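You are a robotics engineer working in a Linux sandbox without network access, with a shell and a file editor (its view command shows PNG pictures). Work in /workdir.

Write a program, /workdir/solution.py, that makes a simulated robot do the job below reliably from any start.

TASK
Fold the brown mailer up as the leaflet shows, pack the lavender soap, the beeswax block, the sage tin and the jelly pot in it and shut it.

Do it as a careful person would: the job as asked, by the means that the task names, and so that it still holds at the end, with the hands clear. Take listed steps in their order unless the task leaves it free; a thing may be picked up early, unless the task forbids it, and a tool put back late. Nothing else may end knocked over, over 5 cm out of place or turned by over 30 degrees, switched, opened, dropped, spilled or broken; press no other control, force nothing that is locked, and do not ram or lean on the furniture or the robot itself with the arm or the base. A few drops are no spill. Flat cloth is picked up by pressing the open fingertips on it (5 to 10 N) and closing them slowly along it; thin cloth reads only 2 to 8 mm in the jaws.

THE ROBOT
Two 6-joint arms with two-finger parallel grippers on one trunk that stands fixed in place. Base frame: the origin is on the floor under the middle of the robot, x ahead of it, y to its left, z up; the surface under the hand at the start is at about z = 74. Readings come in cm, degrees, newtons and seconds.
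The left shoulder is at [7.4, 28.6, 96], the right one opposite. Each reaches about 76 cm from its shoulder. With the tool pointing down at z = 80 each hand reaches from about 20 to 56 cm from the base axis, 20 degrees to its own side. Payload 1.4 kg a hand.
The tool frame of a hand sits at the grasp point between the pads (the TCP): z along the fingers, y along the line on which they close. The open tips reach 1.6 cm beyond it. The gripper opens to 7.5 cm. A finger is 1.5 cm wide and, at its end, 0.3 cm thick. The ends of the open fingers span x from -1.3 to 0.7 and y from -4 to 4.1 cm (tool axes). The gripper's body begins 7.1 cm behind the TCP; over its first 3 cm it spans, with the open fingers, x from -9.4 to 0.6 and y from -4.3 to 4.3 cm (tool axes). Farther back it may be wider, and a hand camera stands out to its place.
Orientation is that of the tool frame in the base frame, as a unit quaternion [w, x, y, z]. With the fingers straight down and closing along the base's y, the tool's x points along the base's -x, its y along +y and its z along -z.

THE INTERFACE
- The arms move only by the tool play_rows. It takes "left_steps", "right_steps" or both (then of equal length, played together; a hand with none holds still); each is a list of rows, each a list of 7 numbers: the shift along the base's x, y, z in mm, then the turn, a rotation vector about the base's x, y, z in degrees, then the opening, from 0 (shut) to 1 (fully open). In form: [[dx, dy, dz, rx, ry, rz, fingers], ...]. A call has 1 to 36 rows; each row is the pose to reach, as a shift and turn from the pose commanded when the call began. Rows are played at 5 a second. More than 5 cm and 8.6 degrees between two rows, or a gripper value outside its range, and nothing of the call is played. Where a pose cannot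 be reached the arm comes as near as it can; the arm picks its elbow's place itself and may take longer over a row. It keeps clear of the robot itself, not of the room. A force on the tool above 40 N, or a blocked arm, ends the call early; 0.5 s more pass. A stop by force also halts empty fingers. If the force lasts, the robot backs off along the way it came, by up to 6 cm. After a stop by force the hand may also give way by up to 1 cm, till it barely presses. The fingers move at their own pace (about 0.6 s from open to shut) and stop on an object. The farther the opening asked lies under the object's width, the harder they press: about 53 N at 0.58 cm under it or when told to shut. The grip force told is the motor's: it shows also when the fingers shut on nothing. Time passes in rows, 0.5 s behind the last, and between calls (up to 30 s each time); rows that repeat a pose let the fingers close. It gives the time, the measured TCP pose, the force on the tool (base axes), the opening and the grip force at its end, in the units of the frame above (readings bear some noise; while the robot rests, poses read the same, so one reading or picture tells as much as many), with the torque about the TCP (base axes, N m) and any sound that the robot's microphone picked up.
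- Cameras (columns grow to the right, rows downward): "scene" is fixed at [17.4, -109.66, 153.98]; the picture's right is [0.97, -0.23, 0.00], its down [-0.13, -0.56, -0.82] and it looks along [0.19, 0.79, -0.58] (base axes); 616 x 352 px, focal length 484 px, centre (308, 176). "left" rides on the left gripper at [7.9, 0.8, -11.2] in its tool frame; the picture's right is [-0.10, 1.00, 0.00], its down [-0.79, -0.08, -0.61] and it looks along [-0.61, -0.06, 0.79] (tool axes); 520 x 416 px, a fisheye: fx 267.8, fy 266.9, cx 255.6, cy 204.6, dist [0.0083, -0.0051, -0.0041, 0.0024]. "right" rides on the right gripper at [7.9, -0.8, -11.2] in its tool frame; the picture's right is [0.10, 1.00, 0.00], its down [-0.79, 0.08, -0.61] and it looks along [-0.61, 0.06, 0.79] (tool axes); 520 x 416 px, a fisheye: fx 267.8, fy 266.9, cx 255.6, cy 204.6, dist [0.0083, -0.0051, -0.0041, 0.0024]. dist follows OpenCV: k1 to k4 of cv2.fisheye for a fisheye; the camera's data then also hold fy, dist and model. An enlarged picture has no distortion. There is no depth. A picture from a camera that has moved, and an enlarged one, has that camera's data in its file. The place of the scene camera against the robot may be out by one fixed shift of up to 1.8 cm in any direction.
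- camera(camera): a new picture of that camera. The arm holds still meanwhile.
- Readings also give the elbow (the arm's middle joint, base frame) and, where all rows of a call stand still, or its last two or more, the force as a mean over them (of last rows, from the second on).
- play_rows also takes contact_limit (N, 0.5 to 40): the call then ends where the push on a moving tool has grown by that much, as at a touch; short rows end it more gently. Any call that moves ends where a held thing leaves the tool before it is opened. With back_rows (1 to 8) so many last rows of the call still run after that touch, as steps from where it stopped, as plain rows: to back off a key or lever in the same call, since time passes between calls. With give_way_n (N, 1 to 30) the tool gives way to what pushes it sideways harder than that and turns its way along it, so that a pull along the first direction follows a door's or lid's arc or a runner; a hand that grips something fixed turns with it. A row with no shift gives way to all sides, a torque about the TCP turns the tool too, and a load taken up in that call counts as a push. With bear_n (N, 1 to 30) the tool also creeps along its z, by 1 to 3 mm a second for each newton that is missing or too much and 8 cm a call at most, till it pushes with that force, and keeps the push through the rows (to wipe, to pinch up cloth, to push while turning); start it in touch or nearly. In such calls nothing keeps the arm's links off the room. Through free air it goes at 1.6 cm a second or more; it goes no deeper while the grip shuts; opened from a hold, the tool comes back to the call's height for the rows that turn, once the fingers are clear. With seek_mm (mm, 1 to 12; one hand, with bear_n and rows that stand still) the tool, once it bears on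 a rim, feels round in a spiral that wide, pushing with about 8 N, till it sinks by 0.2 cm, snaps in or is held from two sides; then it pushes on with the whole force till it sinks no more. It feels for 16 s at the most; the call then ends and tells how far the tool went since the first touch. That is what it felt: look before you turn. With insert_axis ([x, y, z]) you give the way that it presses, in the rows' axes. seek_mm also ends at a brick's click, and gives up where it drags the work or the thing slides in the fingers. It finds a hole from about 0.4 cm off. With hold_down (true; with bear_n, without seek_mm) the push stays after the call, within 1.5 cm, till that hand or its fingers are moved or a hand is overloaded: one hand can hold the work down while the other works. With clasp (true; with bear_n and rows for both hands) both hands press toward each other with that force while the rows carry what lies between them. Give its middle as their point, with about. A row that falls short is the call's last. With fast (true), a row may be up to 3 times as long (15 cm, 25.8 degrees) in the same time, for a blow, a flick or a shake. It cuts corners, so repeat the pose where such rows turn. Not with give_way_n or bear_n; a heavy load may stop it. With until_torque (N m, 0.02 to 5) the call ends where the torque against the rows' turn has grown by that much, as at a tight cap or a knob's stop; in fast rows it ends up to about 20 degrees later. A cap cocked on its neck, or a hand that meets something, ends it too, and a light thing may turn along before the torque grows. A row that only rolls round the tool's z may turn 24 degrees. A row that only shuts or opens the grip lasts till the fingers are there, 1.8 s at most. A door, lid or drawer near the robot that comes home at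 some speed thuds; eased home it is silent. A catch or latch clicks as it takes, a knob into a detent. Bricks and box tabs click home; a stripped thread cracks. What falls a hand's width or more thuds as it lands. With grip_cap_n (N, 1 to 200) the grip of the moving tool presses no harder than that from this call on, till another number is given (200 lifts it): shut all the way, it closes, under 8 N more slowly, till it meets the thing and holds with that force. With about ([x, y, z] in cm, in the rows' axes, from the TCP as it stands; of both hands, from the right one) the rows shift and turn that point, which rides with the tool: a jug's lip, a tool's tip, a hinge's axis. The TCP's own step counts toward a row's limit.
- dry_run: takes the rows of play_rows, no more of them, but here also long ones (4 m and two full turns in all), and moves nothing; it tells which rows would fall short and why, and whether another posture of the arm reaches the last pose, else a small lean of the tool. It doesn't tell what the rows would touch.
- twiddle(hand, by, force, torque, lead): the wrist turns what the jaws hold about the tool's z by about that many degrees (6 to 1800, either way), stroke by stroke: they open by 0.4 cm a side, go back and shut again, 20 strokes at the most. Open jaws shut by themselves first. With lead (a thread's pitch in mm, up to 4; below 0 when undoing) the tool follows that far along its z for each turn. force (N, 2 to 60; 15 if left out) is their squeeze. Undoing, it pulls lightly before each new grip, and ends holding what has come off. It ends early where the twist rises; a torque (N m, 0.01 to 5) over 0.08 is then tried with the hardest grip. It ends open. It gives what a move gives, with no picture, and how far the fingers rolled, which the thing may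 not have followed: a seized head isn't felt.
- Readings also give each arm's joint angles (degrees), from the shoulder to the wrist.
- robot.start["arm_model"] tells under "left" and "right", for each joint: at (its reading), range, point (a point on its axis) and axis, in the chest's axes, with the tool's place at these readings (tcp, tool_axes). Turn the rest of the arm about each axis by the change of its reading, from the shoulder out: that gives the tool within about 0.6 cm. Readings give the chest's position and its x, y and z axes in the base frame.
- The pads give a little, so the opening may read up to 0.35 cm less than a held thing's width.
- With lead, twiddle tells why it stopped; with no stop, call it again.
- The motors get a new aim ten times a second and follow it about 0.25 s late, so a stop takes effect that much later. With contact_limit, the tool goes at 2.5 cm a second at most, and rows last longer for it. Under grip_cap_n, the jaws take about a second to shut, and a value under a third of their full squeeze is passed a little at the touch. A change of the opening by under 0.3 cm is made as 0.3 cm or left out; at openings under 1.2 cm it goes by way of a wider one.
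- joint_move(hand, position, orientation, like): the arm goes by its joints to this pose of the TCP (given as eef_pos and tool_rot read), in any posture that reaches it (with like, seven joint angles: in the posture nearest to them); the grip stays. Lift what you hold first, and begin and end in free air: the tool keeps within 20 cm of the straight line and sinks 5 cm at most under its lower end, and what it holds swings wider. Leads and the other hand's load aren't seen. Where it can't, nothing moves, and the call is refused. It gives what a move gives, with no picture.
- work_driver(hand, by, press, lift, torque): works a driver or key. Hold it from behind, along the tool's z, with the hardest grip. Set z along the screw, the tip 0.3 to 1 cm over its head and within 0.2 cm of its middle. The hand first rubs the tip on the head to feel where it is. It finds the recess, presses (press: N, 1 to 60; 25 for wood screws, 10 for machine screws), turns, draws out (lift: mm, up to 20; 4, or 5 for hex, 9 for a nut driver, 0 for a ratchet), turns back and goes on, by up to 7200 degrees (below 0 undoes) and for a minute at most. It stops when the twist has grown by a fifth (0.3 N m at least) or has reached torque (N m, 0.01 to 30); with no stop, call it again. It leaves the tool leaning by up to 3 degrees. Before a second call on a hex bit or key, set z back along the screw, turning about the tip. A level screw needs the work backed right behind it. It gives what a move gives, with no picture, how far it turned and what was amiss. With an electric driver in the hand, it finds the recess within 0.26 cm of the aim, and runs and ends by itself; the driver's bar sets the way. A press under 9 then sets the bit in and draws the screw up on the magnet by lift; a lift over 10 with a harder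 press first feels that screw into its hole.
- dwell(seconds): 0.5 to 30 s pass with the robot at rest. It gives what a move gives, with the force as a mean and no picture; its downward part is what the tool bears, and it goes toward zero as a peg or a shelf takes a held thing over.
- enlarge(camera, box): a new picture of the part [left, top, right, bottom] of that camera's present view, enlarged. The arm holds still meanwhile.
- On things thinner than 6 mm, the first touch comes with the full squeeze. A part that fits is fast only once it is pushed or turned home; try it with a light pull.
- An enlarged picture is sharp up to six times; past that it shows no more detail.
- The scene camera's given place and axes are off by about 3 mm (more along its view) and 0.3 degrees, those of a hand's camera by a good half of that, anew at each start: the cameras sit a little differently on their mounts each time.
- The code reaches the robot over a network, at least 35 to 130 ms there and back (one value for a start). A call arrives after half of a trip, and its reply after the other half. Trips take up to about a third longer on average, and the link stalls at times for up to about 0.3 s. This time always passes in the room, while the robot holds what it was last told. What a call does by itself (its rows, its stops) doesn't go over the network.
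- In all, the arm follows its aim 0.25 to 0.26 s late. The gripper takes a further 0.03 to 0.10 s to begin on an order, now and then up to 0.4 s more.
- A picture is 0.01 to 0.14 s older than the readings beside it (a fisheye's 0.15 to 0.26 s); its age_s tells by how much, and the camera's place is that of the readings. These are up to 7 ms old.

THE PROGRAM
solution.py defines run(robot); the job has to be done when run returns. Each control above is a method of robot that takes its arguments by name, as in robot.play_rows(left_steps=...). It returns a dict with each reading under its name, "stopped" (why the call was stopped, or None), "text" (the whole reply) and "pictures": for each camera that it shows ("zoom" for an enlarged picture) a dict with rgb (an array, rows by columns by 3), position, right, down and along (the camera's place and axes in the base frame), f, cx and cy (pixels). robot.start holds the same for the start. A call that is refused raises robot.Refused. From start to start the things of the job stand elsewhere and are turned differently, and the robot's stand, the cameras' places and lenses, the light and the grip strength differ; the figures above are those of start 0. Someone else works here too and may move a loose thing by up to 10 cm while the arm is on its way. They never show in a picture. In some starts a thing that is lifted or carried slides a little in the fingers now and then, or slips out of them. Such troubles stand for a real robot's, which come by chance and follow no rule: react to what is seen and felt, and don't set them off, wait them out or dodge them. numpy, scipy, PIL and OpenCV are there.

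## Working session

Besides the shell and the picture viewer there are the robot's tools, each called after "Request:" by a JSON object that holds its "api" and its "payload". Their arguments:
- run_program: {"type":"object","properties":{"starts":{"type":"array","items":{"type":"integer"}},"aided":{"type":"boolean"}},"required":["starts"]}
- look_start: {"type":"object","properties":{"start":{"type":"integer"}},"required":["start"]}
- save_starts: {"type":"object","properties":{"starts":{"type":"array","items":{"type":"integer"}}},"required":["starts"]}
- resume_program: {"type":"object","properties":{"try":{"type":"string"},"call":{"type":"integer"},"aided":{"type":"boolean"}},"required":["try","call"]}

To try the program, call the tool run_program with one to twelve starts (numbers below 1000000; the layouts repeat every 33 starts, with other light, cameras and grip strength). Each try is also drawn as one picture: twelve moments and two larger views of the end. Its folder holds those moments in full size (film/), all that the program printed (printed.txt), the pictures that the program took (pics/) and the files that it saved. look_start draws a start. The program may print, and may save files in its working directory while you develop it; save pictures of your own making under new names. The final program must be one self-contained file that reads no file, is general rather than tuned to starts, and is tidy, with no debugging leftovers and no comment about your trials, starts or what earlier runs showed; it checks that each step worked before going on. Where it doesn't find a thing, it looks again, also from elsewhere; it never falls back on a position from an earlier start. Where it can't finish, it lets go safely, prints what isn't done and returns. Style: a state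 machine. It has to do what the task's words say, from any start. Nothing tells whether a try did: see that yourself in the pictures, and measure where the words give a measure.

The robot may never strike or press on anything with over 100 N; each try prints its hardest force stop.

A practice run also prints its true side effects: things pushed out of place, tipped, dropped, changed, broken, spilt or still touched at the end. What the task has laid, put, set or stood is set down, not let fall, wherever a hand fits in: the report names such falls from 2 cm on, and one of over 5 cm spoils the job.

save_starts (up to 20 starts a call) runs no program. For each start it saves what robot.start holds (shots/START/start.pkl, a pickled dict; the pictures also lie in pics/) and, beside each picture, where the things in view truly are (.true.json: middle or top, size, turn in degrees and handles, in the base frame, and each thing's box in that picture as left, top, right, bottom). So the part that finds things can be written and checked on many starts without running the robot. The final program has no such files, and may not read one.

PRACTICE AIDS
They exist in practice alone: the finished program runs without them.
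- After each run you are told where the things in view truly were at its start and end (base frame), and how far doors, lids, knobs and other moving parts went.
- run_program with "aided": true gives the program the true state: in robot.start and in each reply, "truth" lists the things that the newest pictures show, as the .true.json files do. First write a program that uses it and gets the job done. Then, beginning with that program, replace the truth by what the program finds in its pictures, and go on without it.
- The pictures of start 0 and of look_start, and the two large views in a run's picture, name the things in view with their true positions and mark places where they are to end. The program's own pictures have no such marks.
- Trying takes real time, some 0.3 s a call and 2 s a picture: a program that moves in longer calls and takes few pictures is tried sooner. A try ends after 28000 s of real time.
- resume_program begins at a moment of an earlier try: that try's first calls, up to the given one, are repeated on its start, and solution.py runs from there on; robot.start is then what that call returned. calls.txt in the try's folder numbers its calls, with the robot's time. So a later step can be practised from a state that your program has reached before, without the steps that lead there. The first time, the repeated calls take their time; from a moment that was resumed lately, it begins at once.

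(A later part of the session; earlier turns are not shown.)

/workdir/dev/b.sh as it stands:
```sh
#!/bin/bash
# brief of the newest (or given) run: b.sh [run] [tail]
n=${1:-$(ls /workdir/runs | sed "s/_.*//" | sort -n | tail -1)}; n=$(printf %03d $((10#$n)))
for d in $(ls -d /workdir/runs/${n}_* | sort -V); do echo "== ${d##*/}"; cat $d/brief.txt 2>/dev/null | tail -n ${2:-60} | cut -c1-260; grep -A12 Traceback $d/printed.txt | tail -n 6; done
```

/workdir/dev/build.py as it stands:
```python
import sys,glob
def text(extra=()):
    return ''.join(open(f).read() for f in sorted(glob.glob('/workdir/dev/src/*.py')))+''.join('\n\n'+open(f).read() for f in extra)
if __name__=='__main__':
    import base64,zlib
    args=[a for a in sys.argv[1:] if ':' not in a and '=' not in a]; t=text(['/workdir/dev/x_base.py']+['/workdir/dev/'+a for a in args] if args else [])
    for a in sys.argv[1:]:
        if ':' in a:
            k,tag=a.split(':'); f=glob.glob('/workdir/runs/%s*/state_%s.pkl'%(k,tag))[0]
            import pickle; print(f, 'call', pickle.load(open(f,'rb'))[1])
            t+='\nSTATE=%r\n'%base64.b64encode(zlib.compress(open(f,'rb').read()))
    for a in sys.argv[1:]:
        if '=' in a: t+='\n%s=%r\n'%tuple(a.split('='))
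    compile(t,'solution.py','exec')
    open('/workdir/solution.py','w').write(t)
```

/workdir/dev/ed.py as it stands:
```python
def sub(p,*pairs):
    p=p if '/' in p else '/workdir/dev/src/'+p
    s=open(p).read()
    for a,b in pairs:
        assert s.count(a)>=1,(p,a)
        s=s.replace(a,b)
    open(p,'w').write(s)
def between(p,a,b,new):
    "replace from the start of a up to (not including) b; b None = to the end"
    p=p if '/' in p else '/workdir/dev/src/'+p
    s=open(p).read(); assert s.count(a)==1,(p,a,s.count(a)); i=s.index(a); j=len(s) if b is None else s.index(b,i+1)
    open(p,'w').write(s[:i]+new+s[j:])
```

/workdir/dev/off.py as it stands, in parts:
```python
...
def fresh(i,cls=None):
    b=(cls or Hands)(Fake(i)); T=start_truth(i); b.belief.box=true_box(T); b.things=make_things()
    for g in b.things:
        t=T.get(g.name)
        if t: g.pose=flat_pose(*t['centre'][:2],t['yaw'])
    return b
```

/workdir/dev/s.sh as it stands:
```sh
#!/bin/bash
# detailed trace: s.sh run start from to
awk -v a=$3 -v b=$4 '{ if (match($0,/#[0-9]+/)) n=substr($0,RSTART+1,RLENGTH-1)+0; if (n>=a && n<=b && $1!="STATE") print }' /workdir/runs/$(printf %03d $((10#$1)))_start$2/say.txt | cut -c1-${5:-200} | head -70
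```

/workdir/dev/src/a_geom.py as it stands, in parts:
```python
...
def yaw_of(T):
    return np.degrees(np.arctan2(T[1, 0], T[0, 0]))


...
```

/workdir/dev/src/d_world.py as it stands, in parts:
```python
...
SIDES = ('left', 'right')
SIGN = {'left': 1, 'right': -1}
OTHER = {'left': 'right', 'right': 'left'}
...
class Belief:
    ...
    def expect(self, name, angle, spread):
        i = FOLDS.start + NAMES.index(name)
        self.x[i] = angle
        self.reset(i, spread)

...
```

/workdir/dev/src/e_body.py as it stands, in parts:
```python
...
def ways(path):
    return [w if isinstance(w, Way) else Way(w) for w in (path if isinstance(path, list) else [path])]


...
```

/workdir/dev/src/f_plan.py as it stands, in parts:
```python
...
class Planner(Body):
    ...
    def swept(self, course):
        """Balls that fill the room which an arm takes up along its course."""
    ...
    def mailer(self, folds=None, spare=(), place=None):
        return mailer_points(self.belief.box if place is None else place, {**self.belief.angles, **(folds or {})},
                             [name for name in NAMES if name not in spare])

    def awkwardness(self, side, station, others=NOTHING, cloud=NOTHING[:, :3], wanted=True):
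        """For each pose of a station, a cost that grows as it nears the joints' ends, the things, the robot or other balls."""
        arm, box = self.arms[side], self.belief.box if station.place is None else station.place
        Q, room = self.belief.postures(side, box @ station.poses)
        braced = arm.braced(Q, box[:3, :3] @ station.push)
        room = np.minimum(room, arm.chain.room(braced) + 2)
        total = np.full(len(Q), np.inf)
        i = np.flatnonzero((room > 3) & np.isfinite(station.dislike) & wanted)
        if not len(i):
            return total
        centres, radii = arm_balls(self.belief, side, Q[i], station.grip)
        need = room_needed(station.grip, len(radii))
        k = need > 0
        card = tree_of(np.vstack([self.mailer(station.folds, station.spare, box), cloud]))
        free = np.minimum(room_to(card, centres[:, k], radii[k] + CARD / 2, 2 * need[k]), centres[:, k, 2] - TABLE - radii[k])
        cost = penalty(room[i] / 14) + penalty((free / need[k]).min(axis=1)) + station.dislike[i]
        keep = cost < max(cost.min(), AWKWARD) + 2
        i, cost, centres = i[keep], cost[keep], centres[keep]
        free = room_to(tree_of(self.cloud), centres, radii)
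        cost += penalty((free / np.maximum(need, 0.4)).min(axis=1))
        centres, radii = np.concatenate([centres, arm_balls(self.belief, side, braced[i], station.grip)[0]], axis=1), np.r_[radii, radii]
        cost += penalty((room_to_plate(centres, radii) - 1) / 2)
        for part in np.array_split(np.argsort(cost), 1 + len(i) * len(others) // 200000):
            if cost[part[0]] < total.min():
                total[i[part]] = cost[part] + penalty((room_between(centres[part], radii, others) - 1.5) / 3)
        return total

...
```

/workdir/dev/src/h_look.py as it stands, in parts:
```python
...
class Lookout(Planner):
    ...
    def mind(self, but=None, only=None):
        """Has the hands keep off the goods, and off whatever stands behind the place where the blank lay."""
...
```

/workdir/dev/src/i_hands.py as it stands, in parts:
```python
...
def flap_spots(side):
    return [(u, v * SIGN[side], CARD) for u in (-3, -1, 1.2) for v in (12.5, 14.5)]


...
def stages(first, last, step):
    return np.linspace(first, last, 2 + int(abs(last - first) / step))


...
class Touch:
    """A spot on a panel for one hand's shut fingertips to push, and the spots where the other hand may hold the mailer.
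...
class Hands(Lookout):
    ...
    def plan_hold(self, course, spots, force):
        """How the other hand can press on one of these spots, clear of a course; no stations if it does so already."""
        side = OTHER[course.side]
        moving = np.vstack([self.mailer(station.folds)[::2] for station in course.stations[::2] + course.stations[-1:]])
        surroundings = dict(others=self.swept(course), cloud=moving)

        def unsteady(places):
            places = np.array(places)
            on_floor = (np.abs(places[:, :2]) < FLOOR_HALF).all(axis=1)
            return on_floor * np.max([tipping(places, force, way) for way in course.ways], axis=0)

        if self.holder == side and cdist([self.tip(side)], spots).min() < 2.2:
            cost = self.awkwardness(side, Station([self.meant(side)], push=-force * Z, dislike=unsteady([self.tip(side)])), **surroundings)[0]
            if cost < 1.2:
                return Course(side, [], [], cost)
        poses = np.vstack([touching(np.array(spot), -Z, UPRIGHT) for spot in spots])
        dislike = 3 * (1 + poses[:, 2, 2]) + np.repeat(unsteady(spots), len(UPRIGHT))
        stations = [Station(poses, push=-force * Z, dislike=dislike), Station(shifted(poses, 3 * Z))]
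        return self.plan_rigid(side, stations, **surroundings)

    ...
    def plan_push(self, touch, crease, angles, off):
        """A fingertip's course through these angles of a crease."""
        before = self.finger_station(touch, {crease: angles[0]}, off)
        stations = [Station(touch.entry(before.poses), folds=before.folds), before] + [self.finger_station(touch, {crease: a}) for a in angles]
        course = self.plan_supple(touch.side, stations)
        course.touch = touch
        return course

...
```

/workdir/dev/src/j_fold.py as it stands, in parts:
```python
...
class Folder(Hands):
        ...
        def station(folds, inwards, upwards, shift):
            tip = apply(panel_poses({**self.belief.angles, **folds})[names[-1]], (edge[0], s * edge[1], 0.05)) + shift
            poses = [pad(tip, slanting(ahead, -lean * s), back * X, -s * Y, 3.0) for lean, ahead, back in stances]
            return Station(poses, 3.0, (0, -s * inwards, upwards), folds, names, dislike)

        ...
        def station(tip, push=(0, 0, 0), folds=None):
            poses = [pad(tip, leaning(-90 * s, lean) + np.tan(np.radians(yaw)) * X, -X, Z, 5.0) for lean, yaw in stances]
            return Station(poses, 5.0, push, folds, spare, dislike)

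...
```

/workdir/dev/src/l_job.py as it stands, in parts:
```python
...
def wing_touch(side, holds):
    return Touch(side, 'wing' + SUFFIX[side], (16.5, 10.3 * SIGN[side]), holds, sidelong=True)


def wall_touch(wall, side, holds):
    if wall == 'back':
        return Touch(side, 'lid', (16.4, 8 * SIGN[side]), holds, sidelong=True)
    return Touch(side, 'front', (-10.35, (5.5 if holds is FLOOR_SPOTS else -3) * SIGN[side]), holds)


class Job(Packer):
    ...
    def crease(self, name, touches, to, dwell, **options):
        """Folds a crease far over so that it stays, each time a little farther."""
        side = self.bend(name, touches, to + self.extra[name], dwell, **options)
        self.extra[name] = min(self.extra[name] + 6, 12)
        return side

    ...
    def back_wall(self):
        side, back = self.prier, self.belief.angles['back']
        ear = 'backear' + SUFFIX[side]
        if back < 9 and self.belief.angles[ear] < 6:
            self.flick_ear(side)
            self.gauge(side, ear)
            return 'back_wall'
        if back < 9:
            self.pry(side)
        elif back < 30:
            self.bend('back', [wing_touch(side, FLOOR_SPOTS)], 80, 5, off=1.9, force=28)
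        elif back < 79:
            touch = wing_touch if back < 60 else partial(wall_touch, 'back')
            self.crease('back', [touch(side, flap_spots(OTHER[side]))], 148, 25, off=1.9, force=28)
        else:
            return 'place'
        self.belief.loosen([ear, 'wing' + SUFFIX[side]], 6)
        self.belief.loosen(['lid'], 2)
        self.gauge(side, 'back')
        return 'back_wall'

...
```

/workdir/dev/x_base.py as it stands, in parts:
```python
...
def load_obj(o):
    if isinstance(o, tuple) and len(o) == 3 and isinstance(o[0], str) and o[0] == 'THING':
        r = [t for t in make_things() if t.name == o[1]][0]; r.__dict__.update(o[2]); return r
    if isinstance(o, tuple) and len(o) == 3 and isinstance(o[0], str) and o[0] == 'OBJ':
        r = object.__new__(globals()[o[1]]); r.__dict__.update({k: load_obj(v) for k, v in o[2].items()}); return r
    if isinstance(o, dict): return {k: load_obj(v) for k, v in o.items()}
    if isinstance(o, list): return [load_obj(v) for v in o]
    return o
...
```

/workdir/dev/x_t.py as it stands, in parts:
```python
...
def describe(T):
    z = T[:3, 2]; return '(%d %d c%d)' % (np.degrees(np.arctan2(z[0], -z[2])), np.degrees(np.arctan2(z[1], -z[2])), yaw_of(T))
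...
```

```bash
cd /workdir/dev; cat >> off.py <<'EOF'
def load(run,tag):
    d,n,last=pickle.load(open(glob.glob('/workdir/runs/%s/state_%s.pkl'%(run,tag))[0],'rb')); b=object.__new__(Job); b.__dict__.update({k: load_obj(v) for k, v in d.items()}); return b
def free(b):
    for g in b.things: g.pose=None
    b.far_end=b.mailer()[:,0].max(); b.mind()
EOF
python3 - <<'EOF'
from ed import *
sub('i_hands.py',("""        moving = np.vstack([self.mailer(station.folds)[::2] for station in course.stations[::2] + course.stations[-1:]])
        surroundings = dict(others=self.swept(course), cloud=moving)
""","""        surroundings = dict(others=self.swept(course), cloud=self.wake(course))
"""))
sub('f_plan.py',("""    def awkwardness(self""",'''    def wake(self, course):
        """Points that fill the room through which the card swings along a course."""
        marks = [{**self.belief.angles, **station.folds} for station in course.stations]
        points = np.vstack([self.mailer({name: a[name] + s * (b[name] - a[name]) for name in a})
                            for a, b in zip(marks, marks[1:]) if a != b for s in np.linspace(0, 1, 7)] + [self.mailer()])
        return points[np.unique(np.round(points) @ (1, 1e3, 1e6), return_index=True)[1]]

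    def awkwardness(self'''))
EOF
cat > o7.py <<'EOF'
from off import *
import sys
for i in map(int,sys.argv[1:]):
    b=fresh(i,Job); free(b); B=b.belief.box; out='%2d (%.0f %3.0f %4.0f)'%(i,B[0,3],B[1,3],yaw_of(B))
    b.belief.expect('back',38,1); b.most['back']=72; t=time.time()
    for side in SIDES:
        s=SIGN[side]; r=[]
        for touch in (wing_touch(side,0),wall_touch('back',side,0),Touch(side,'lid',(16.4,7*s),0),Touch(side,'lid',(14.4,7*s),0)):
            c=b.plan_push(touch,'back',stages(38,148,24),1.9)
            r.append('%.1f/%.1f%s'%(c.cost,min(9.9,b.plan_hold(c,flap_spots(OTHER[side]),28).cost),describe(c.ways[1].T)*(not touch.sidelong)) if c.cost<3 else '-')
        out+=' | '+side[0]+' '+' '.join(r)
    print(out,'%ds'%(time.time()-t),flush=True)
EOF
(python3 o7.py 0 1 2 3 4 5 > /tmp/a & python3 o7.py 6 7 8 9 10 11 > /tmp/b; wait; cat /tmp/a /tmp/b)
```

```text
 0 (40 -10   18) | l 0.4/0.4 0.4/0.4 - - | r 0.6/0.5 0.6/0.5 - - 6s
 1 (43   7   -6) | l 0.6/0.4 0.6/0.4 - - | r 0.5/0.4 0.5/0.4 - - 4s
 2 (44  -8    9) | l 0.5/0.4 0.5/0.4 - - | r 0.6/0.5 0.6/0.5 - - 5s
 3 (34   5  -28) | l 0.6/1.6 0.6/1.6 - - | r - - 2.8/0.4(-58 65 c-148) - 5s
 4 (36   3  -29) | l 0.6/1.2 0.6/1.2 - - | r 1.3/0.4 0.4/0.4 - - 5s
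 5 (44  -1  -28) | l - - - - | r 0.4/0.5 0.4/0.5 - - 4s
 6 (40  -5   -3) | l 0.5/0.4 0.5/0.4 - - | r 0.5/0.4 0.5/0.4 - - 6s
 7 (37  -0    5) | l 0.5/0.4 0.5/0.4 - - | r 0.5/0.4 0.5/0.4 - - 5s
 8 (45  -6  -22) | l - - - - | r 0.4/0.4 0.4/0.4 - - 3s
 9 (39   8    6) | l 0.5/0.4 0.5/0.4 - - | r 0.5/0.4 0.5/0.4 - - 5s
10 (35   4  -28) | l 0.6/1.2 0.6/1.2 - - | r - 1.0/0.4 - - 5s
11 (44   6   35) | l 0.4/0.5 0.4/0.5 - - | r - - - - 3s
```

```bash
cd /workdir/dev; python3 - <<'EOF'
from ed import *
sub('l_job.py',("""            touch = wing_touch if back < 60 else partial(wall_touch, 'back')
            self.crease('back', [touch(side, flap_spots(OTHER[side]))], 148, 25, off=1.9, force=28)
""","""            side = self.crease('back', [wall_touch('back', hand, flap_spots(OTHER[hand])) for hand in (side, OTHER[side])], 148, 25, off=3, force=28)
"""),("(16.4, 8 * SIGN[side])","(16.6, 8.2 * SIGN[side])"))
EOF
python3 build.py x_t.py x_r.py STOP=ears
```

```text
(no output)
```

Request:
{"api": "run_program", "payload": {"starts": [0,4,6,8], "aided": true}}

```text
start 0: the program ran to its end; ended at 715 s after 376 calls; force stops 0; side effects: none; picture: runs/076_start0/film.png
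truly, at the start (base frame, cm): brown mailer middle [39.7, -10.4, 74.1], turned -72.0 degrees; lavender soap middle [47.9, -37.4, 75.2], turned 47.0 degrees; brown mailer inside top [40.1, -10.3, 74.3], turned -72.0 degrees; beeswax block middle [28.8, 24.1, 75.0], turned 102.0 degrees; sage tin middle [47.7, 27.4, 75.2], turned 30.0 degrees; jelly pot middle [33.1, -30.0, 75.9], turned -141.0 degrees; brown mailer right front ear middle [34.7, -24.9, 74.1], turned to -0.0 degrees (shut 90.0, open 0.0); brown mailer front wall middle [30.9, -13.2, 74.1], turned to 0.0 degrees (shut 90.0, open 0.0); brown mailer left front ear middle [27.3, -1.5, 74.1], turned to -0.0 degrees (shut 90.0, open 0.0); brown mailer left inner wall middle [33.7, 8.5, 74.1], turned to 0.0 degrees (shut 90.0, open 0.0); brown mailer left wall top middle [34.7, 5.3, 74.1], turned to 0.0 degrees (shut 90.0, open 0.0); brown mailer right outer wall middle [43.6, -22.8, 74.1], turned to 0.0 degrees (shut 90.0, open 0.0); brown mailer left outer wall middle [35.8, 2.0, 74.1], turned to 0.0 degrees (shut 90.0, open 0.0); brown mailer right wall top middle [44.7, -26.2, 74.1], turned to 0.0 degrees (shut 90.0, open 0.0); brown mailer right inner wall middle [45.7, -29.4, 74.1], turned to 0.0 degrees (shut 90.0, open 0.0); brown mailer right back ear middle [52.1, -19.3, 74.1], turned to 0.0 degrees (shut 90.0, open 0.0)
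truly, at the end (base frame, cm): brown mailer middle [34.0, -14.7, 74.2], turned -51.0 degrees; lavender soap middle [43.9, -39.2, 75.2], turned -15.0 degrees; brown mailer inside top [34.3, -14.4, 74.3], turned -51.0 degrees; beeswax block middle [28.8, 24.1, 75.0], turned 102.0 degrees; sage tin middle [44.8, 33.4, 75.2], turned 50.0 degrees; jelly pot middle [26.4, -28.4, 75.9], turned -139.0 degrees; brown mailer right front ear middle [34.6, -29.9, 74.2], turned to 1.3 degrees (shut 90.0, open 0.0); brown mailer front wall middle [26.8, -20.5, 74.2], turned to 0.0 degrees (shut 90.0, open 0.0); brown mailer right outer wall middle [42.2, -24.7, 74.1], turned to -0.0 degrees (shut 90.0, open 0.0); brown mailer right wall top middle [44.4, -27.4, 74.2], turned to 1.2 degrees (shut 90.0, open 0.0); brown mailer right inner wall middle [46.6, -30.1, 74.2], turned to 0.0 degrees (shut 90.0, open 0.0); brown mailer right lid wing middle [50.4, -15.5, 85.0], turned to 1.3 degrees (shut 90.0, open 0.0); brown mailer right back ear middle [47.7, -19.3, 76.7], turned to -1.5 degrees (shut 90.0, open 0.0); brown mailer lid middle [43.5, -7.0, 84.9], turned to 0.3 degrees (shut 90.0, open 0.0); brown mailer back wall middle [40.0, -9.8, 76.9], turned to 60.5 degrees (shut 90.0, open 0.0); brown mailer left front ear middle [19.2, -11.0, 74.2], turned to 0.0 degrees (shut 90.0, open 0.0)
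truly, parts that move: brown mailer right front ear turns from 90 (shut) to 0 (open) degrees: -0 at the start, -0 to 2.2 on the way, 1.3 at the end; brown mailer front wall turns from 90 (shut) to 0 (open) degrees: 0 at the start, 0 to 0 on the way, 0 at the end; brown mailer left front ear turns from 90 (shut) to 0 (open) degrees: -0 at the start, -0 to -0 on the way, 0 at the end; brown mailer left inner wall turns from 90 (shut) to 0 (open) degrees: 0 at the start, 0 to 1 on the way, 1 at the end; brown mailer left wall top turns from 90 (shut) to 0 (open) degrees: 0 at the start, 0 to 1.1 on the way, 0.9 at the end; brown mailer right outer wall turns from 90 (shut) to 0 (open) degrees: 0 at the start, 0 to 3.1 on the way, -0 at the end; brown mailer left outer wall turns from 90 (shut) to 0 (open) degrees: 0 at the start, -9.4 to 0 on the way, 0 at the end; brown mailer right wall top turns from 90 (shut) to 0 (open) degrees: 0 at the start, 0 to 1.8 on the way, 1.2 at the end
clear: the lavender soap is not in the fingers
clear: the jelly pot is not where it was
back_wall: the mailer is not where it was
back_wall: the hands find no room
back_wall: the hands find no room
back_wall: the hands find no room
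back_wall: the hands find no room
back_wall: the hands find no room
back_wall: the hands find no room
back_wall: the hands find no room
back_wall: the hands find no room
Not done: back_wall, place, front_wall, ears, side_walls, wings, pack, tuck, shut

start 4: the program ran to its end; ended at 426 s after 233 calls; force stops 0; side effects: none; picture: runs/076_start4/film.png
truly, at the start (base frame, cm): brown mailer middle [36.3, 2.7, 74.1], turned -119.0 degrees; lavender soap middle [51.8, -26.1, 75.2], turned -149.0 degrees; brown mailer inside top [36.6, 2.5, 74.3], turned -119.0 degrees; beeswax block middle [57.2, 25.9, 75.0], turned 178.0 degrees; sage tin middle [36.0, 27.5, 75.2], turned 27.0 degrees; jelly pot middle [40.6, -36.4, 75.9], turned 4.0 degrees; brown mailer right back ear middle [38.4, -12.4, 74.1], turned to 0.0 degrees (shut 90.0, open 0.0); brown mailer right wall top middle [28.3, -11.7, 74.1], turned to 0.0 degrees (shut 90.0, open 0.0); brown mailer right inner wall middle [26.7, -14.7, 74.1], turned to 0.0 degrees (shut 90.0, open 0.0); brown mailer right outer wall middle [30.0, -8.7, 74.1], turned to 0.0 degrees (shut 90.0, open 0.0); brown mailer right lid wing middle [47.2, -15.9, 74.1], turned to 0.0 degrees (shut 90.0, open 0.0); brown mailer back wall middle [44.5, -1.8, 74.1], turned to -0.0 degrees (shut 90.0, open 0.0); brown mailer right front ear middle [22.4, -3.6, 74.1], turned to -0.0 degrees (shut 90.0, open 0.0); brown mailer lid middle [52.5, -6.2, 74.1], turned to -0.0 degrees (shut 90.0, open 0.0); brown mailer front wall middle [28.2, 7.2, 74.1], turned to 0.0 degrees (shut 90.0, open 0.0); brown mailer tuck flap middle [60.1, -10.4, 74.1], turned to -0.0 degrees (shut 90.0, open 0.0)
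truly, at the end (base frame, cm): brown mailer middle [35.4, 4.1, 74.1], turned -121.0 degrees; lavender soap middle [53.2, -30.5, 75.2], turned -177.0 degrees; brown mailer inside top [35.8, 3.9, 74.3], turned -121.0 degrees; beeswax block middle [57.2, 25.9, 75.0], turned 178.0 degrees; sage tin middle [41.7, 32.8, 75.2], turned -88.0 degrees; jelly pot middle [40.6, -36.4, 75.9], turned 4.0 degrees; brown mailer right lid wing middle [36.8, -9.6, 85.0], turned to 7.7 degrees (shut 90.0, open 0.0); brown mailer left front ear middle [34.0, 19.3, 74.2], turned to 1.3 degrees (shut 90.0, open 0.0); brown mailer left inner wall middle [45.8, 21.1, 74.2], turned to 0.1 degrees (shut 90.0, open 0.0); brown mailer left wall top middle [44.0, 18.2, 74.2], turned to 0.9 degrees (shut 90.0, open 0.0); brown mailer right inner wall middle [25.0, -12.9, 74.3], turned to 1.1 degrees (shut 90.0, open 0.0); brown mailer right back ear middle [34.9, -8.9, 77.8], turned to 47.5 degrees (shut 90.0, open 0.0); brown mailer left outer wall middle [42.2, 15.2, 74.2], turned to 0.0 degrees (shut 90.0, open 0.0); brown mailer left lid wing middle [48.5, 9.0, 85.0], turned to 1.2 degrees (shut 90.0, open 0.0); brown mailer right wall top middle [26.8, -9.9, 74.2], turned to 0.7 degrees (shut 90.0, open 0.0); brown mailer front wall middle [27.5, 9.0, 74.2], turned to 0.3 degrees (shut 90.0, open 0.0)
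truly, parts that move: brown mailer right back ear turns from 90 (shut) to 0 (open) degrees: 0 at the start, 0 to 59.2 on the way, 47.5 at the end; brown mailer right wall top turns from 90 (shut) to 0 (open) degrees: 0 at the start, 0 to 5.2 on the way, 0.7 at the end; brown mailer right inner wall turns from 90 (shut) to 0 (open) degrees: 0 at the start, 0 to 1.1 on the way, 1.1 at the end; brown mailer right outer wall turns from 90 (shut) to 0 (open) degrees: 0 at the start, -7 to 0 on the way, 0 at the end; brown mailer right lid wing turns from 90 (shut) to 0 (open) degrees: 0 at the start, -0.7 to 17.3 on the way, 7.7 at the end; brown mailer back wall turns from 90 (shut) to 0 (open) degrees: -0 at the start, -0 to 79.2 on the way, 52 at the end; brown mailer right front ear turns from 90 (shut) to 0 (open) degrees: -0 at the start, -0 to 0.2 on the way, 0.2 at the end; brown mailer lid turns from 90 (shut) to 0 (open) degrees: -0 at the start, -0.8 to 92.6 on the way, 51 at the end
back_wall: the right hand was stopped
back_wall: not found: the mailer
back_wall: not found: the mailer
back_wall: not found: the mailer
back_wall: not found: the mailer
Not done: back_wall, place, front_wall, ears, side_walls, wings, pack, tuck, shut

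start 6: the program ran to its end; ended at 237 s after 133 calls; force stops 0; side effects: none; picture: runs/076_start6/film.png
truly, at the start (base frame, cm): brown mailer middle [40.1, -5.1, 74.1], turned -93.0 degrees; lavender soap middle [30.8, -41.1, 75.2], turned -154.0 degrees; brown mailer inside top [40.5, -5.2, 74.3], turned -93.0 degrees; beeswax block middle [64.7, 16.0, 75.0], turned -134.0 degrees; sage tin middle [55.6, 14.9, 75.2], turned -179.0 degrees; jelly pot middle [58.1, -30.2, 75.9], turned 57.0 degrees; brown mailer right wall top middle [39.2, -21.6, 74.1], turned to 0.0 degrees (shut 90.0, open 0.0); brown mailer right front ear middle [30.2, -16.9, 74.1], turned to -0.0 degrees (shut 90.0, open 0.0); brown mailer right outer wall middle [39.3, -18.1, 74.1], turned to 0.0 degrees (shut 90.0, open 0.0); brown mailer right inner wall middle [39.0, -25.0, 74.1], turned to 0.0 degrees (shut 90.0, open 0.0); brown mailer right back ear middle [48.5, -17.9, 74.1], turned to 0.0 degrees (shut 90.0, open 0.0); brown mailer front wall middle [30.8, -4.6, 74.1], turned to 0.0 degrees (shut 90.0, open 0.0); brown mailer back wall middle [49.4, -5.6, 74.1], turned to -0.0 degrees (shut 90.0, open 0.0); brown mailer right lid wing middle [58.0, -17.2, 74.1], turned to 0.0 degrees (shut 90.0, open 0.0); brown mailer left front ear middle [31.6, 7.6, 74.1], turned to -0.0 degrees (shut 90.0, open 0.0); brown mailer lid middle [58.5, -6.1, 74.1], turned to -0.0 degrees (shut 90.0, open 0.0)
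truly, at the end (base frame, cm): brown mailer middle [39.2, -4.7, 75.8], turned -88.0 degrees; lavender soap middle [30.8, -41.1, 75.2], turned -154.0 degrees; brown mailer inside top [39.6, -4.7, 75.9], turned -88.0 degrees; beeswax block middle [64.7, 16.0, 75.0], turned -134.0 degrees; sage tin middle [42.0, 32.6, 75.2], turned 139.0 degrees; jelly pot middle [58.1, -30.2, 75.9], turned 57.0 degrees; brown mailer right front ear middle [30.8, -17.2, 78.3], turned to 1.2 degrees (shut 90.0, open 0.0); brown mailer right inner wall middle [39.9, -24.6, 76.0], turned to 0.5 degrees (shut 90.0, open 0.0); brown mailer right wall top middle [39.8, -21.2, 75.9], turned to 0.6 degrees (shut 90.0, open 0.0); brown mailer right outer wall middle [39.6, -17.7, 75.8], turned to 0.5 degrees (shut 90.0, open 0.0); brown mailer left inner wall middle [38.6, 15.2, 75.8], turned to -0.2 degrees (shut 90.0, open 0.0); brown mailer left wall top middle [38.7, 11.8, 75.8], turned to -0.3 degrees (shut 90.0, open 0.0); brown mailer left front ear middle [30.0, 7.3, 78.3], turned to -0.1 degrees (shut 90.0, open 0.0); brown mailer left outer wall middle [38.8, 8.3, 75.8], turned to 0.2 degrees (shut 90.0, open 0.0); brown mailer right back ear middle [48.5, -16.6, 74.3], turned to 1.2 degrees (shut 90.0, open 0.0); brown mailer front wall middle [30.3, -5.0, 78.3], turned to -0.0 degrees (shut 90.0, open 0.0)
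truly, parts that move: brown mailer right wall top turns from 90 (shut) to 0 (open) degrees: 0 at the start, 0 to 0.6 on the way, 0.6 at the end; brown mailer right front ear turns from 90 (shut) to 0 (open) degrees: -0 at the start, -0 to 2.4 on the way, 1.2 at the end; brown mailer right outer wall turns from 90 (shut) to 0 (open) degrees: 0 at the start, 0 to 2.6 on the way, 0.5 at the end; brown mailer right inner wall turns from 90 (shut) to 0 (open) degrees: 0 at the start, 0 to 0.5 on the way, 0.5 at the end; brown mailer right back ear turns from 90 (shut) to 0 (open) degrees: 0 at the start, 0 to 2.4 on the way, 1.2 at the end; brown mailer front wall turns from 90 (shut) to 0 (open) degrees: 0 at the start, 0 to 0 on the way, -0 at the end; brown mailer back wall turns from 90 (shut) to 0 (open) degrees: -0 at the start, -0.1 to 48.3 on the way, 16.6 at the end; brown mailer right lid wing turns from 90 (shut) to 0 (open) degrees: 0 at the start, 0 to 2.1 on the way, 1.3 at the end
back_wall: the left hand was stopped
back_wall: not found: the mailer
back_wall: not found: the mailer
back_wall: not found: the mailer
back_wall: not found: the mailer
Not done: back_wall, place, front_wall, ears, side_walls, wings, pack, tuck, shut

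start 8: the program ran to its end; ended at 870 s after 418 calls; force stops 0; side effects: none; picture: runs/076_start8/film.png
truly, at the start (base frame, cm): brown mailer middle [45.0, -6.0, 74.1], turned -112.0 degrees; lavender soap middle [54.3, -35.5, 75.2], turned 117.0 degrees; brown mailer inside top [45.3, -6.1, 74.3], turned -112.0 degrees; beeswax block middle [58.6, 21.2, 75.0], turned -122.0 degrees; sage tin middle [35.3, 26.9, 75.2], turned 102.0 degrees; jelly pot middle [36.0, -31.7, 75.9], turned 92.0 degrees; brown mailer right front ear middle [31.9, -14.0, 74.1], turned to -0.0 degrees (shut 90.0, open 0.0); brown mailer left front ear middle [41.0, 8.8, 74.1], turned to -0.0 degrees (shut 90.0, open 0.0); brown mailer right outer wall middle [40.2, -18.0, 74.1], turned to 0.0 degrees (shut 90.0, open 0.0); brown mailer right wall top middle [38.9, -21.3, 74.1], turned to 0.0 degrees (shut 90.0, open 0.0); brown mailer right inner wall middle [37.6, -24.5, 74.1], turned to 0.0 degrees (shut 90.0, open 0.0); brown mailer front wall middle [36.3, -2.5, 74.1], turned to 0.0 degrees (shut 90.0, open 0.0); brown mailer left outer wall middle [49.8, 6.1, 74.1], turned to 0.0 degrees (shut 90.0, open 0.0); brown mailer right back ear middle [49.0, -20.7, 74.1], turned to 0.0 degrees (shut 90.0, open 0.0); brown mailer left wall top middle [51.0, 9.4, 74.1], turned to 0.0 degrees (shut 90.0, open 0.0); brown mailer left inner wall middle [52.3, 12.5, 74.1], turned to 0.0 degrees (shut 90.0, open 0.0)
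truly, at the end (base frame, cm): brown mailer middle [48.2, 0.7, 74.2], turned -88.0 degrees; lavender soap middle [44.7, -45.0, 75.2], turned 160.0 degrees; brown mailer inside top [48.6, 0.7, 74.3], turned -88.0 degrees; beeswax block middle [58.1, 21.5, 75.0], turned -122.0 degrees; sage tin middle [42.7, 32.3, 75.2], turned 99.0 degrees; jelly pot middle [35.6, -38.7, 75.9], turned -45.0 degrees; brown mailer left inner wall middle [47.7, 20.6, 74.3], turned to 0.2 degrees (shut 90.0, open 0.0); brown mailer left front ear middle [38.7, 12.6, 74.2], turned to 1.1 degrees (shut 90.0, open 0.0); brown mailer right inner wall middle [48.8, -19.2, 74.3], turned to 1.1 degrees (shut 90.0, open 0.0); brown mailer right front ear middle [39.4, -11.8, 74.2], turned to 0.0 degrees (shut 90.0, open 0.0); brown mailer left wall top middle [47.8, 17.2, 74.2], turned to 0.6 degrees (shut 90.0, open 0.0); brown mailer right wall top middle [48.7, -15.8, 74.2], turned to 1.0 degrees (shut 90.0, open 0.0); brown mailer left outer wall middle [47.9, 13.7, 74.2], turned to 0.4 degrees (shut 90.0, open 0.0); brown mailer left lid wing middle [56.8, 12.0, 86.2], turned to 1.3 degrees (shut 90.0, open 0.0); brown mailer right outer wall middle [48.6, -12.3, 74.1], turned to -0.0 degrees (shut 90.0, open 0.0); brown mailer right lid wing middle [57.4, -10.1, 86.2], turned to 0.9 degrees (shut 90.0, open 0.0)
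truly, parts that move: brown mailer right front ear turns from 90 (shut) to 0 (open) degrees: -0 at the start, -0 to -0 on the way, 0 at the end; brown mailer left front ear turns from 90 (shut) to 0 (open) degrees: -0 at the start, -0 to 1.3 on the way, 1.1 at the end; brown mailer right outer wall turns from 90 (shut) to 0 (open) degrees: 0 at the start, -0.1 to 0.2 on the way, -0 at the end; brown mailer right wall top turns from 90 (shut) to 0 (open) degrees: 0 at the start, 0 to 1.3 on the way, 1 at the end; brown mailer right inner wall turns from 90 (shut) to 0 (open) degrees: 0 at the start, 0 to 1.3 on the way, 1.1 at the end; brown mailer front wall turns from 90 (shut) to 0 (open) degrees: 0 at the start, 0 to 0.3 on the way, -0 at the end; brown mailer left outer wall turns from 90 (shut) to 0 (open) degrees: 0 at the start, 0 to 3.3 on the way, 0.4 at the end; brown mailer right back ear turns from 90 (shut) to 0 (open) degrees: 0 at the start, -15.9 to 32.9 on the way, -1.9 at the end
clear: the sage tin is not where it was
clear: the beeswax block is not in the fingers
front_wall: the mailer is not where it was
front_wall: the right hand finds no room
front_wall: the right hand finds no room
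front_wall: the right hand finds no room
front_wall: the right hand finds no room
front_wall: the right hand finds no room
front_wall: the right hand finds no room
front_wall: the right hand finds no room
Not done: front_wall, ears, side_walls, wings, pack, tuck, shut
```

```bash
cd /workdir/dev; ./b.sh | cut -c1-200
```

```text
== 076_start0
#0 survey | BOX 39.7 -10.4 18
#14 clear | SOAP [43.9 -38.9 75.2]
#36 clear !! #42 Tro the lavender soap is not in the fingers @ check_grip<take_up | 
#42 recover | 
#54 clear !! #72 Tro the jelly pot is not where it was @ spot<take_up | 
#72 recover | 
#83 clear | POT [26.4 -28.3 75.9] TIN [44.8 33.4 75.2]
#123 back_wall flick_ear:l | beL 12
#141 back_wall pry:l | beL 31(b12)
#177 back_wall pry:l | BOX 39.5 -11.3 17 back 5
#210 back_wall pry:l | back 18 beL 43
#242 back_wall bend:back | back 39 wL 6
#262 back_wall bend:back !! #281 Tro the mailer is not where it was @ watch<gauge | BOX 34.0 -14.6 40 boxerr[5.9 2.8 -23.1] back 61(b81) beL 22(b42)
#281 recover | beL 22(b42)
#293 back_wall bend:back !! #293 Tro the hands find no room @ choose<prepare<bend<crease | beL 22(b42)
#293 recover | beL 22(b27)
#304 back_wall bend:back !! #304 Tro the hands find no room @ choose<prepare<bend<crease | beL 22(b27)
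#304 recover | 
#315 back_wall bend:back !! #315 Tro the hands find no room @ choose<prepare<bend<crease | 
#315 recover | 
#326 back_wall bend:back !! #326 Tro the hands find no room @ choose<prepare<bend<crease | 
#326 recover | 
#337 back_wall bend:back !! #337 Tro the hands find no room @ choose<prepare<bend<crease | 
#337 recover | 
#348 back_wall bend:back !! #348 Tro the hands find no room @ choose<prepare<bend<crease | 
#348 recover | 
#359 back_wall bend:back !! #359 Tro the hands find no room @ choose<prepare<bend<crease | 
#359 recover | 
#370 back_wall bend:back !! #370 Tro the hands find no room @ choose<prepare<bend<crease | 
END #376 cpu 47 real 884
== 076_start4
#0 survey | BOX 36.3 2.7 -29
#15 clear | TIN [41.7 32.8 75.2]
#33 clear | SOAP [53.2 -30.5 75.2]
#54 back_wall flick_ear:r | beR 5
#71 back_wall flick_ear:r | beR 19
#86 back_wall pry:r | beR 35
#116 back_wall pry:r | back 18 beR 48
#149 back_wall bend:back | back 39 wR 8
#171 back_wall bend:back !! #186 Tro the right hand was stopped @ shove<dev_shove<bend<crease | BOX 35.8 3.8 -31 boxerr[0.6 -0.4 3.9] lid 92(b1) tR 5(b0)
#186 recover !! #197 Tro not found: the mailer @  | boxerr[1. -0.7 3.9] back 52(b38) lid 51(b1) tR 1
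#197 recover !! #207 Tro not found: the mailer @  | boxerr[1. -0.7 3.9] back 52(b38) lid 51(b1)
#207 recover !! #217 Tro not found: the mailer @  | boxerr[1. -0.7 3.9] back 52(b38) lid 51(b1)
#217 recover !! #227 Tro not found: the mailer @  | boxerr[1. -0.7 3.9] back 52(b38) lid 51(b1)
END #233 cpu 39 real 590
== 076_start6
#0 survey | BOX 40.1 -5.1 -3
#15 clear | TIN [42. 32.6 75.2]
#34 back_wall flick_ear:l | beL 19
#52 back_wall pry:l !! #85 Tro the left hand was stopped @ shove<dev_shove<pry | BOX 39.1 -6.0 -1 back 27(b1) beL 25(b19)
#85 recover !! #97 Tro not found: the mailer @  | BOX 39.2 -4.7 2 t15 boxerr[0.1 -0.4 -5.8] back 17(b1) beL 20
#97 recover !! #107 Tro not found: the mailer @  | boxerr[0.1 -0.4 -5.8] back 17(b1)
#107 recover !! #117 Tro not found: the mailer @  | boxerr[0.1 -0.4 -5.8] back 17(b1)
#117 recover !! #127 Tro not found: the mailer @  | boxerr[0.1 -0.4 -5.8] back 17(b1)
END #133 cpu 21 real 296
== 076_start8
#0 survey | BOX 45.0 -6.0 -22
#14 clear | POT [35.6 -38.7 75.9]
#35 clear !! #41 Tro the sage tin is not where it was @ spot<take_up | 
#41 recover | 
#52 clear | TIN [42.7 32.3 75.2] err[1.9 0.8 0.] SOAP [44.7 -45. 75.2]
#87 clear !! #101 Tro the beeswax block is not in the fingers @ check_grip<take_up | 
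#101 recover | 
#113 clear | 
#127 back_wall flick_ear:r | beR 11
#144 back_wall pry:r | back 21
#180 back_wall bend:back | back 40
#199 back_wall bend:back | back 85 lid 6 beR -2(b2)
#217 place haul | BOX 43.6 0.2 -4
#235 front_wall scoop_front:l !! #262 Tro the mailer is not where it was @ watch<gauge | BOX 48.2 0.7 2 boxerr[-4.4 -0.4 -6.4] front 0(b52) back 75(b86)
#262 recover | front 0(b28)
#273 front_wall scoop_front:l !! #278 Tro the right hand finds no room @ approach<scoop_front | front 0(b28)
#278 recover | front 0(b29)
#290 front_wall scoop_front:l !! #295 Tro the right hand finds no room @ approach<scoop_front | front 0(b29)
#295 recover | front 0(b31)
#307 front_wall bend:front | 
#331 front_wall scoop_front:l !! #338 Tro the right hand finds no room @ approach<scoop_front | 
#338 recover | 
#350 front_wall scoop_front:l !! #357 Tro the right hand finds no room @ approach<scoop_front | 
#357 recover | 
#369 front_wall scoop_front:l !! #376 Tro the right hand finds no room @ approach<scoop_front | 
#376 recover | 
#388 front_wall scoop_front:l !! #393 Tro the right hand finds no room @ approach<scoop_front | 
#393 recover | 
#405 front_wall scoop_front:l !! #411 Tro the right hand finds no room @ approach<scoop_front | 
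END #418 cpu 51 real 961
```

```bash
cd /workdir/dev; ./s.sh 76 0 141 176 150 | grep -v touch_down; echo; ./s.sh 76 4 86 115 150 | grep -v "touch_down\|look"; echo;  ./s.sh 76 6 52 86 190 | grep -v "touch_down\|look"
```

```text
   #141 look l 0.88 [ 40.2 -10.2] 17.5 backearL 12~2(12)
#142 let_go<hold r[-0.3 -3.4 3.] lag[-0.1 0. 0.3] F[1 0 -1] w0.0 | 
   #144 look r 0.88 [ 40.1 -10.4] 17.0 
#149 bear_down<hold r[7.9 -11.6 0.4] lag[0.4 -0.1 0.1] F[1 0 17] w0.0 | 
   #154 look l 0.91 [ 40.2 -10.7] 17.3 
#155 pry<back_wall l[10.8 15.6 2.7] lag[0.1 -0.2 0.] F[-1 1 1] w5.0 | 
   #158 look l 0.88 [ 40.2 -10.7] 17.3 
#159 pry<back_wall l[11.4 7.2 2.7] lag[-0.5 -0.7 0.1] F[-2 4 3] w5.0 | BOX 39.7 -10.4 18 t3 backearR 2 backearL 21 outerR 2 wingR 2
   plan plan_hold<pry<back_wal r 0.3 1s (5 8 c120) (5 8 c120) [2.5 0.5 0.4]
#160 let_go<hold<pry r[7.8 -11.2 3.] lag[0.2 -0.1 0.4] F[0 0 0] w0.0 | BOX 39.7 -10.8 17 t3
   #162 look r 0.5 [ 39.3 -10.4] 20.9 back 6~3(-0) backearL 12~8(21)
#167 bear_down<hold<pry r[1.9 -0.3 -0.] lag[0.1 0.4 0.4] F[0 -1 25] w0.0 | BOX 39.7 -10.8 17 t0 backearL 26 back 11
#168 pry l[11.2 7.1 3.4] lag[-0.3 -0.4 0.5] F[5 1 -7] w5.0 | backearL 30 back 8
#169 pry l[11.1 7.1 3.5] lag[-0.3 -0.4 0.4] F[5 1 -9] w5.0 | 
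#170 pry l[11.1 7.1 3.5] lag[-0.3 -0.4 0.4] F[3 2 -9] w5.0 | 
#171 pry l[10.6 7. 4.6] lag[-0.3 -0.3 0.5] F[6 4 -11] w5.0 | backearL 52 back 25
#172 pry l[7.1 4.6 9.5] lag[3.2 2.1 -4.4] F[0 0 0] w5.0 | back 4
#173 pry l[8.5 5.8 7.2] lag[1.2 0.9 -1.3] F[1 0 -1] w5.0 | 
#174 pry l[10.6 16.4 3.7] lag[0.4 -0.1 0.6] F[0 -1 -3] w5.0 | backearL 31
   #175 look l 0.87 [ 39.9 -10.5] 17.6 back 3~1(4) backearL 12~8(31) wingL -0~1(-0)
#141 back_wall pry:l | beL 31(b12)
   plan plan_pry<choose<pry l 0.1 0s (31 -64 c-166) (31 -64 c-166) [11.  16.9  5.2]
   plan plan_hold<choose<pry r 0.2 0s (17 -10 c78) (17 -10 c78) [  8.7 -11.6   0.4]

#87 let_go<hold l[-0.3 3.4 2.7] lag[0.2 -0.1 0.4] F[0 0 -2] w0.0 | 
#93 bear_down<hold l[8.3 13.1 0.3] lag[0.4 0.1 0.2] F[1 -1 19] w0.0 | 
#97 pry<back_wall r[11. -15.5 2.9] lag[-0. 0.1 -0.] F[-1 -1 2] w5.0 | 
#99 pry<back_wall r[11.2 -7.1 2.5] lag[-0.2 0.7 0.3] F[-5 -6 5] w5.0 | BOX 36.3 2.7 -29 t3 backearL 2 backearR 22 outerL 3 wingL 2
   plan plan_hold<pry<back_wal l 0.3 1s (5 -8 c-120) (5 -8 c-120) [ 2.5 -0.5  0.4]
#100 let_go<hold<pry l[8. 13.1 2.7] lag[0.3 -0.1 0.5] F[0 0 -2] w0.0 | 
#107 bear_down<hold<pry l[2. 0. -0.2] lag[0.1 -0.4 0.6] F[-2 0 22] w0.0 | BOX 36.5 2.9 -28 t0 backearR 26 back 12 outerL 1
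#108 pry r[11.2 -7.3 3.2] lag[-0.4 0.5 0.7] F[3 -2 -8] w5.0 | backearR 31 back 9
#109 pry r[11.1 -7.3 3.4] lag[-0.3 0.5 0.6] F[4 -3 -9] w5.0 | 
#110 pry r[11.1 -7.2 3.4] lag[-0.3 0.5 0.5] F[1 -3 -9] w5.0 | backearR 34
#111 pry r[7.7 -5.4 8.6] lag[2.6 -1.3 -3.6] F[2 1 0] w5.0 | backearR 59 back 0
#112 pry r[8.6 -6.4 6.5] lag[1. -0.3 -0.7] F[1 0 -2] w5.0 | backearR 52
#113 pry r[10.8 -16.5 4.1] lag[0.2 0.1 0.2] F[0 1 -3] w5.0 | backearR 35
#86 back_wall pry:r | beR 35
   plan plan_pry<choose<pry r 0.3 0s (17 64 c172) (17 64 c172) [ 11.  -16.9   5.2]
   plan plan_hold<choose<pry l 0.3 0s (10 0 c-80) (10 0 c-80) [ 8.8 12.4  0.3]

#53 let_go<hold r[-0.8 -3.7 2.5] lag[0.1 0.2 0.4] F[1 -1 -2] w0.0 | 
#59 bear_down<hold r[7.8 -10.3 -0.] lag[0.8 -0. 0.6] F[4 2 10] w0.0 | 
#65 pry<back_wall l[10.7 15.5 3.] lag[0.2 -0.1 -0.1] F[-4 0 2] w5.0 | 
#69 pry<back_wall l[11.2 7.4 2.8] lag[-0.3 -1. 0.1] F[-4 4 2] w5.0 | BOX 40.0 -5.2 -3 t2 backearR 2 backearL 22 outerR 2 wingR 2
   plan plan_hold<pry<back_wal r 0.3 1s (0 0 c119) (0 0 c119) [ 2.5 -3.   0.3]
#70 let_go<hold<pry r[8.1 -10. 2.8] lag[-0.2 0. 0.2] F[0 0 -1] w0.0 | BOX 39.6 -5.7 -4 t3
#77 bear_down<hold<pry r[1.8 -3.8 -0.4] lag[0.5 0.4 0.7] F[2 2 20] w0.0 | BOX 39.6 -5.7 -4 t0 backearL 26 back 12
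#78 pry l[11.2 7. 3.] lag[-0.4 -0.3 0.9] F[7 0 -8] w5.1 | 
#79 pry l[11.1 7. 3.2] lag[-0.2 -0.3 0.8] F[7 0 -10] w5.1 | 
#80 pry l[11.1 7. 3.2] lag[-0.2 -0.3 0.7] F[4 0 -10] w5.1 | 
#81 pry l[9.9 6.9 5.] lag[0.4 -0.2 0.1] F[7 3 -9] w5.1 | back 44
#82 pry l[8.9 7. 5.1] lag[0.8 -0.3 0.7] F[8 3 -4] w5.1 | BOX 39.1 -6.0 -1 t0 back 48 wingL -5 lid -5
#85 pry l[10.1 7.3 3.6] lag[-0. -0. 0.] F[0 1 -1] w5.0 | back 27 wingL -1 lid -2
#52 back_wall pry:l !! #85 Tro the left hand was stopped @ shove<dev_shove<pry | BOX 39.1 -6.0 -1 back 27(b1) beL 25(b19)
#85 recover !! #97 Tro not found: the mailer @  | BOX 39.2 -4.7 2 t15 boxerr[0.1 -0.4 -5.8] back 17(b1) beL 20
```

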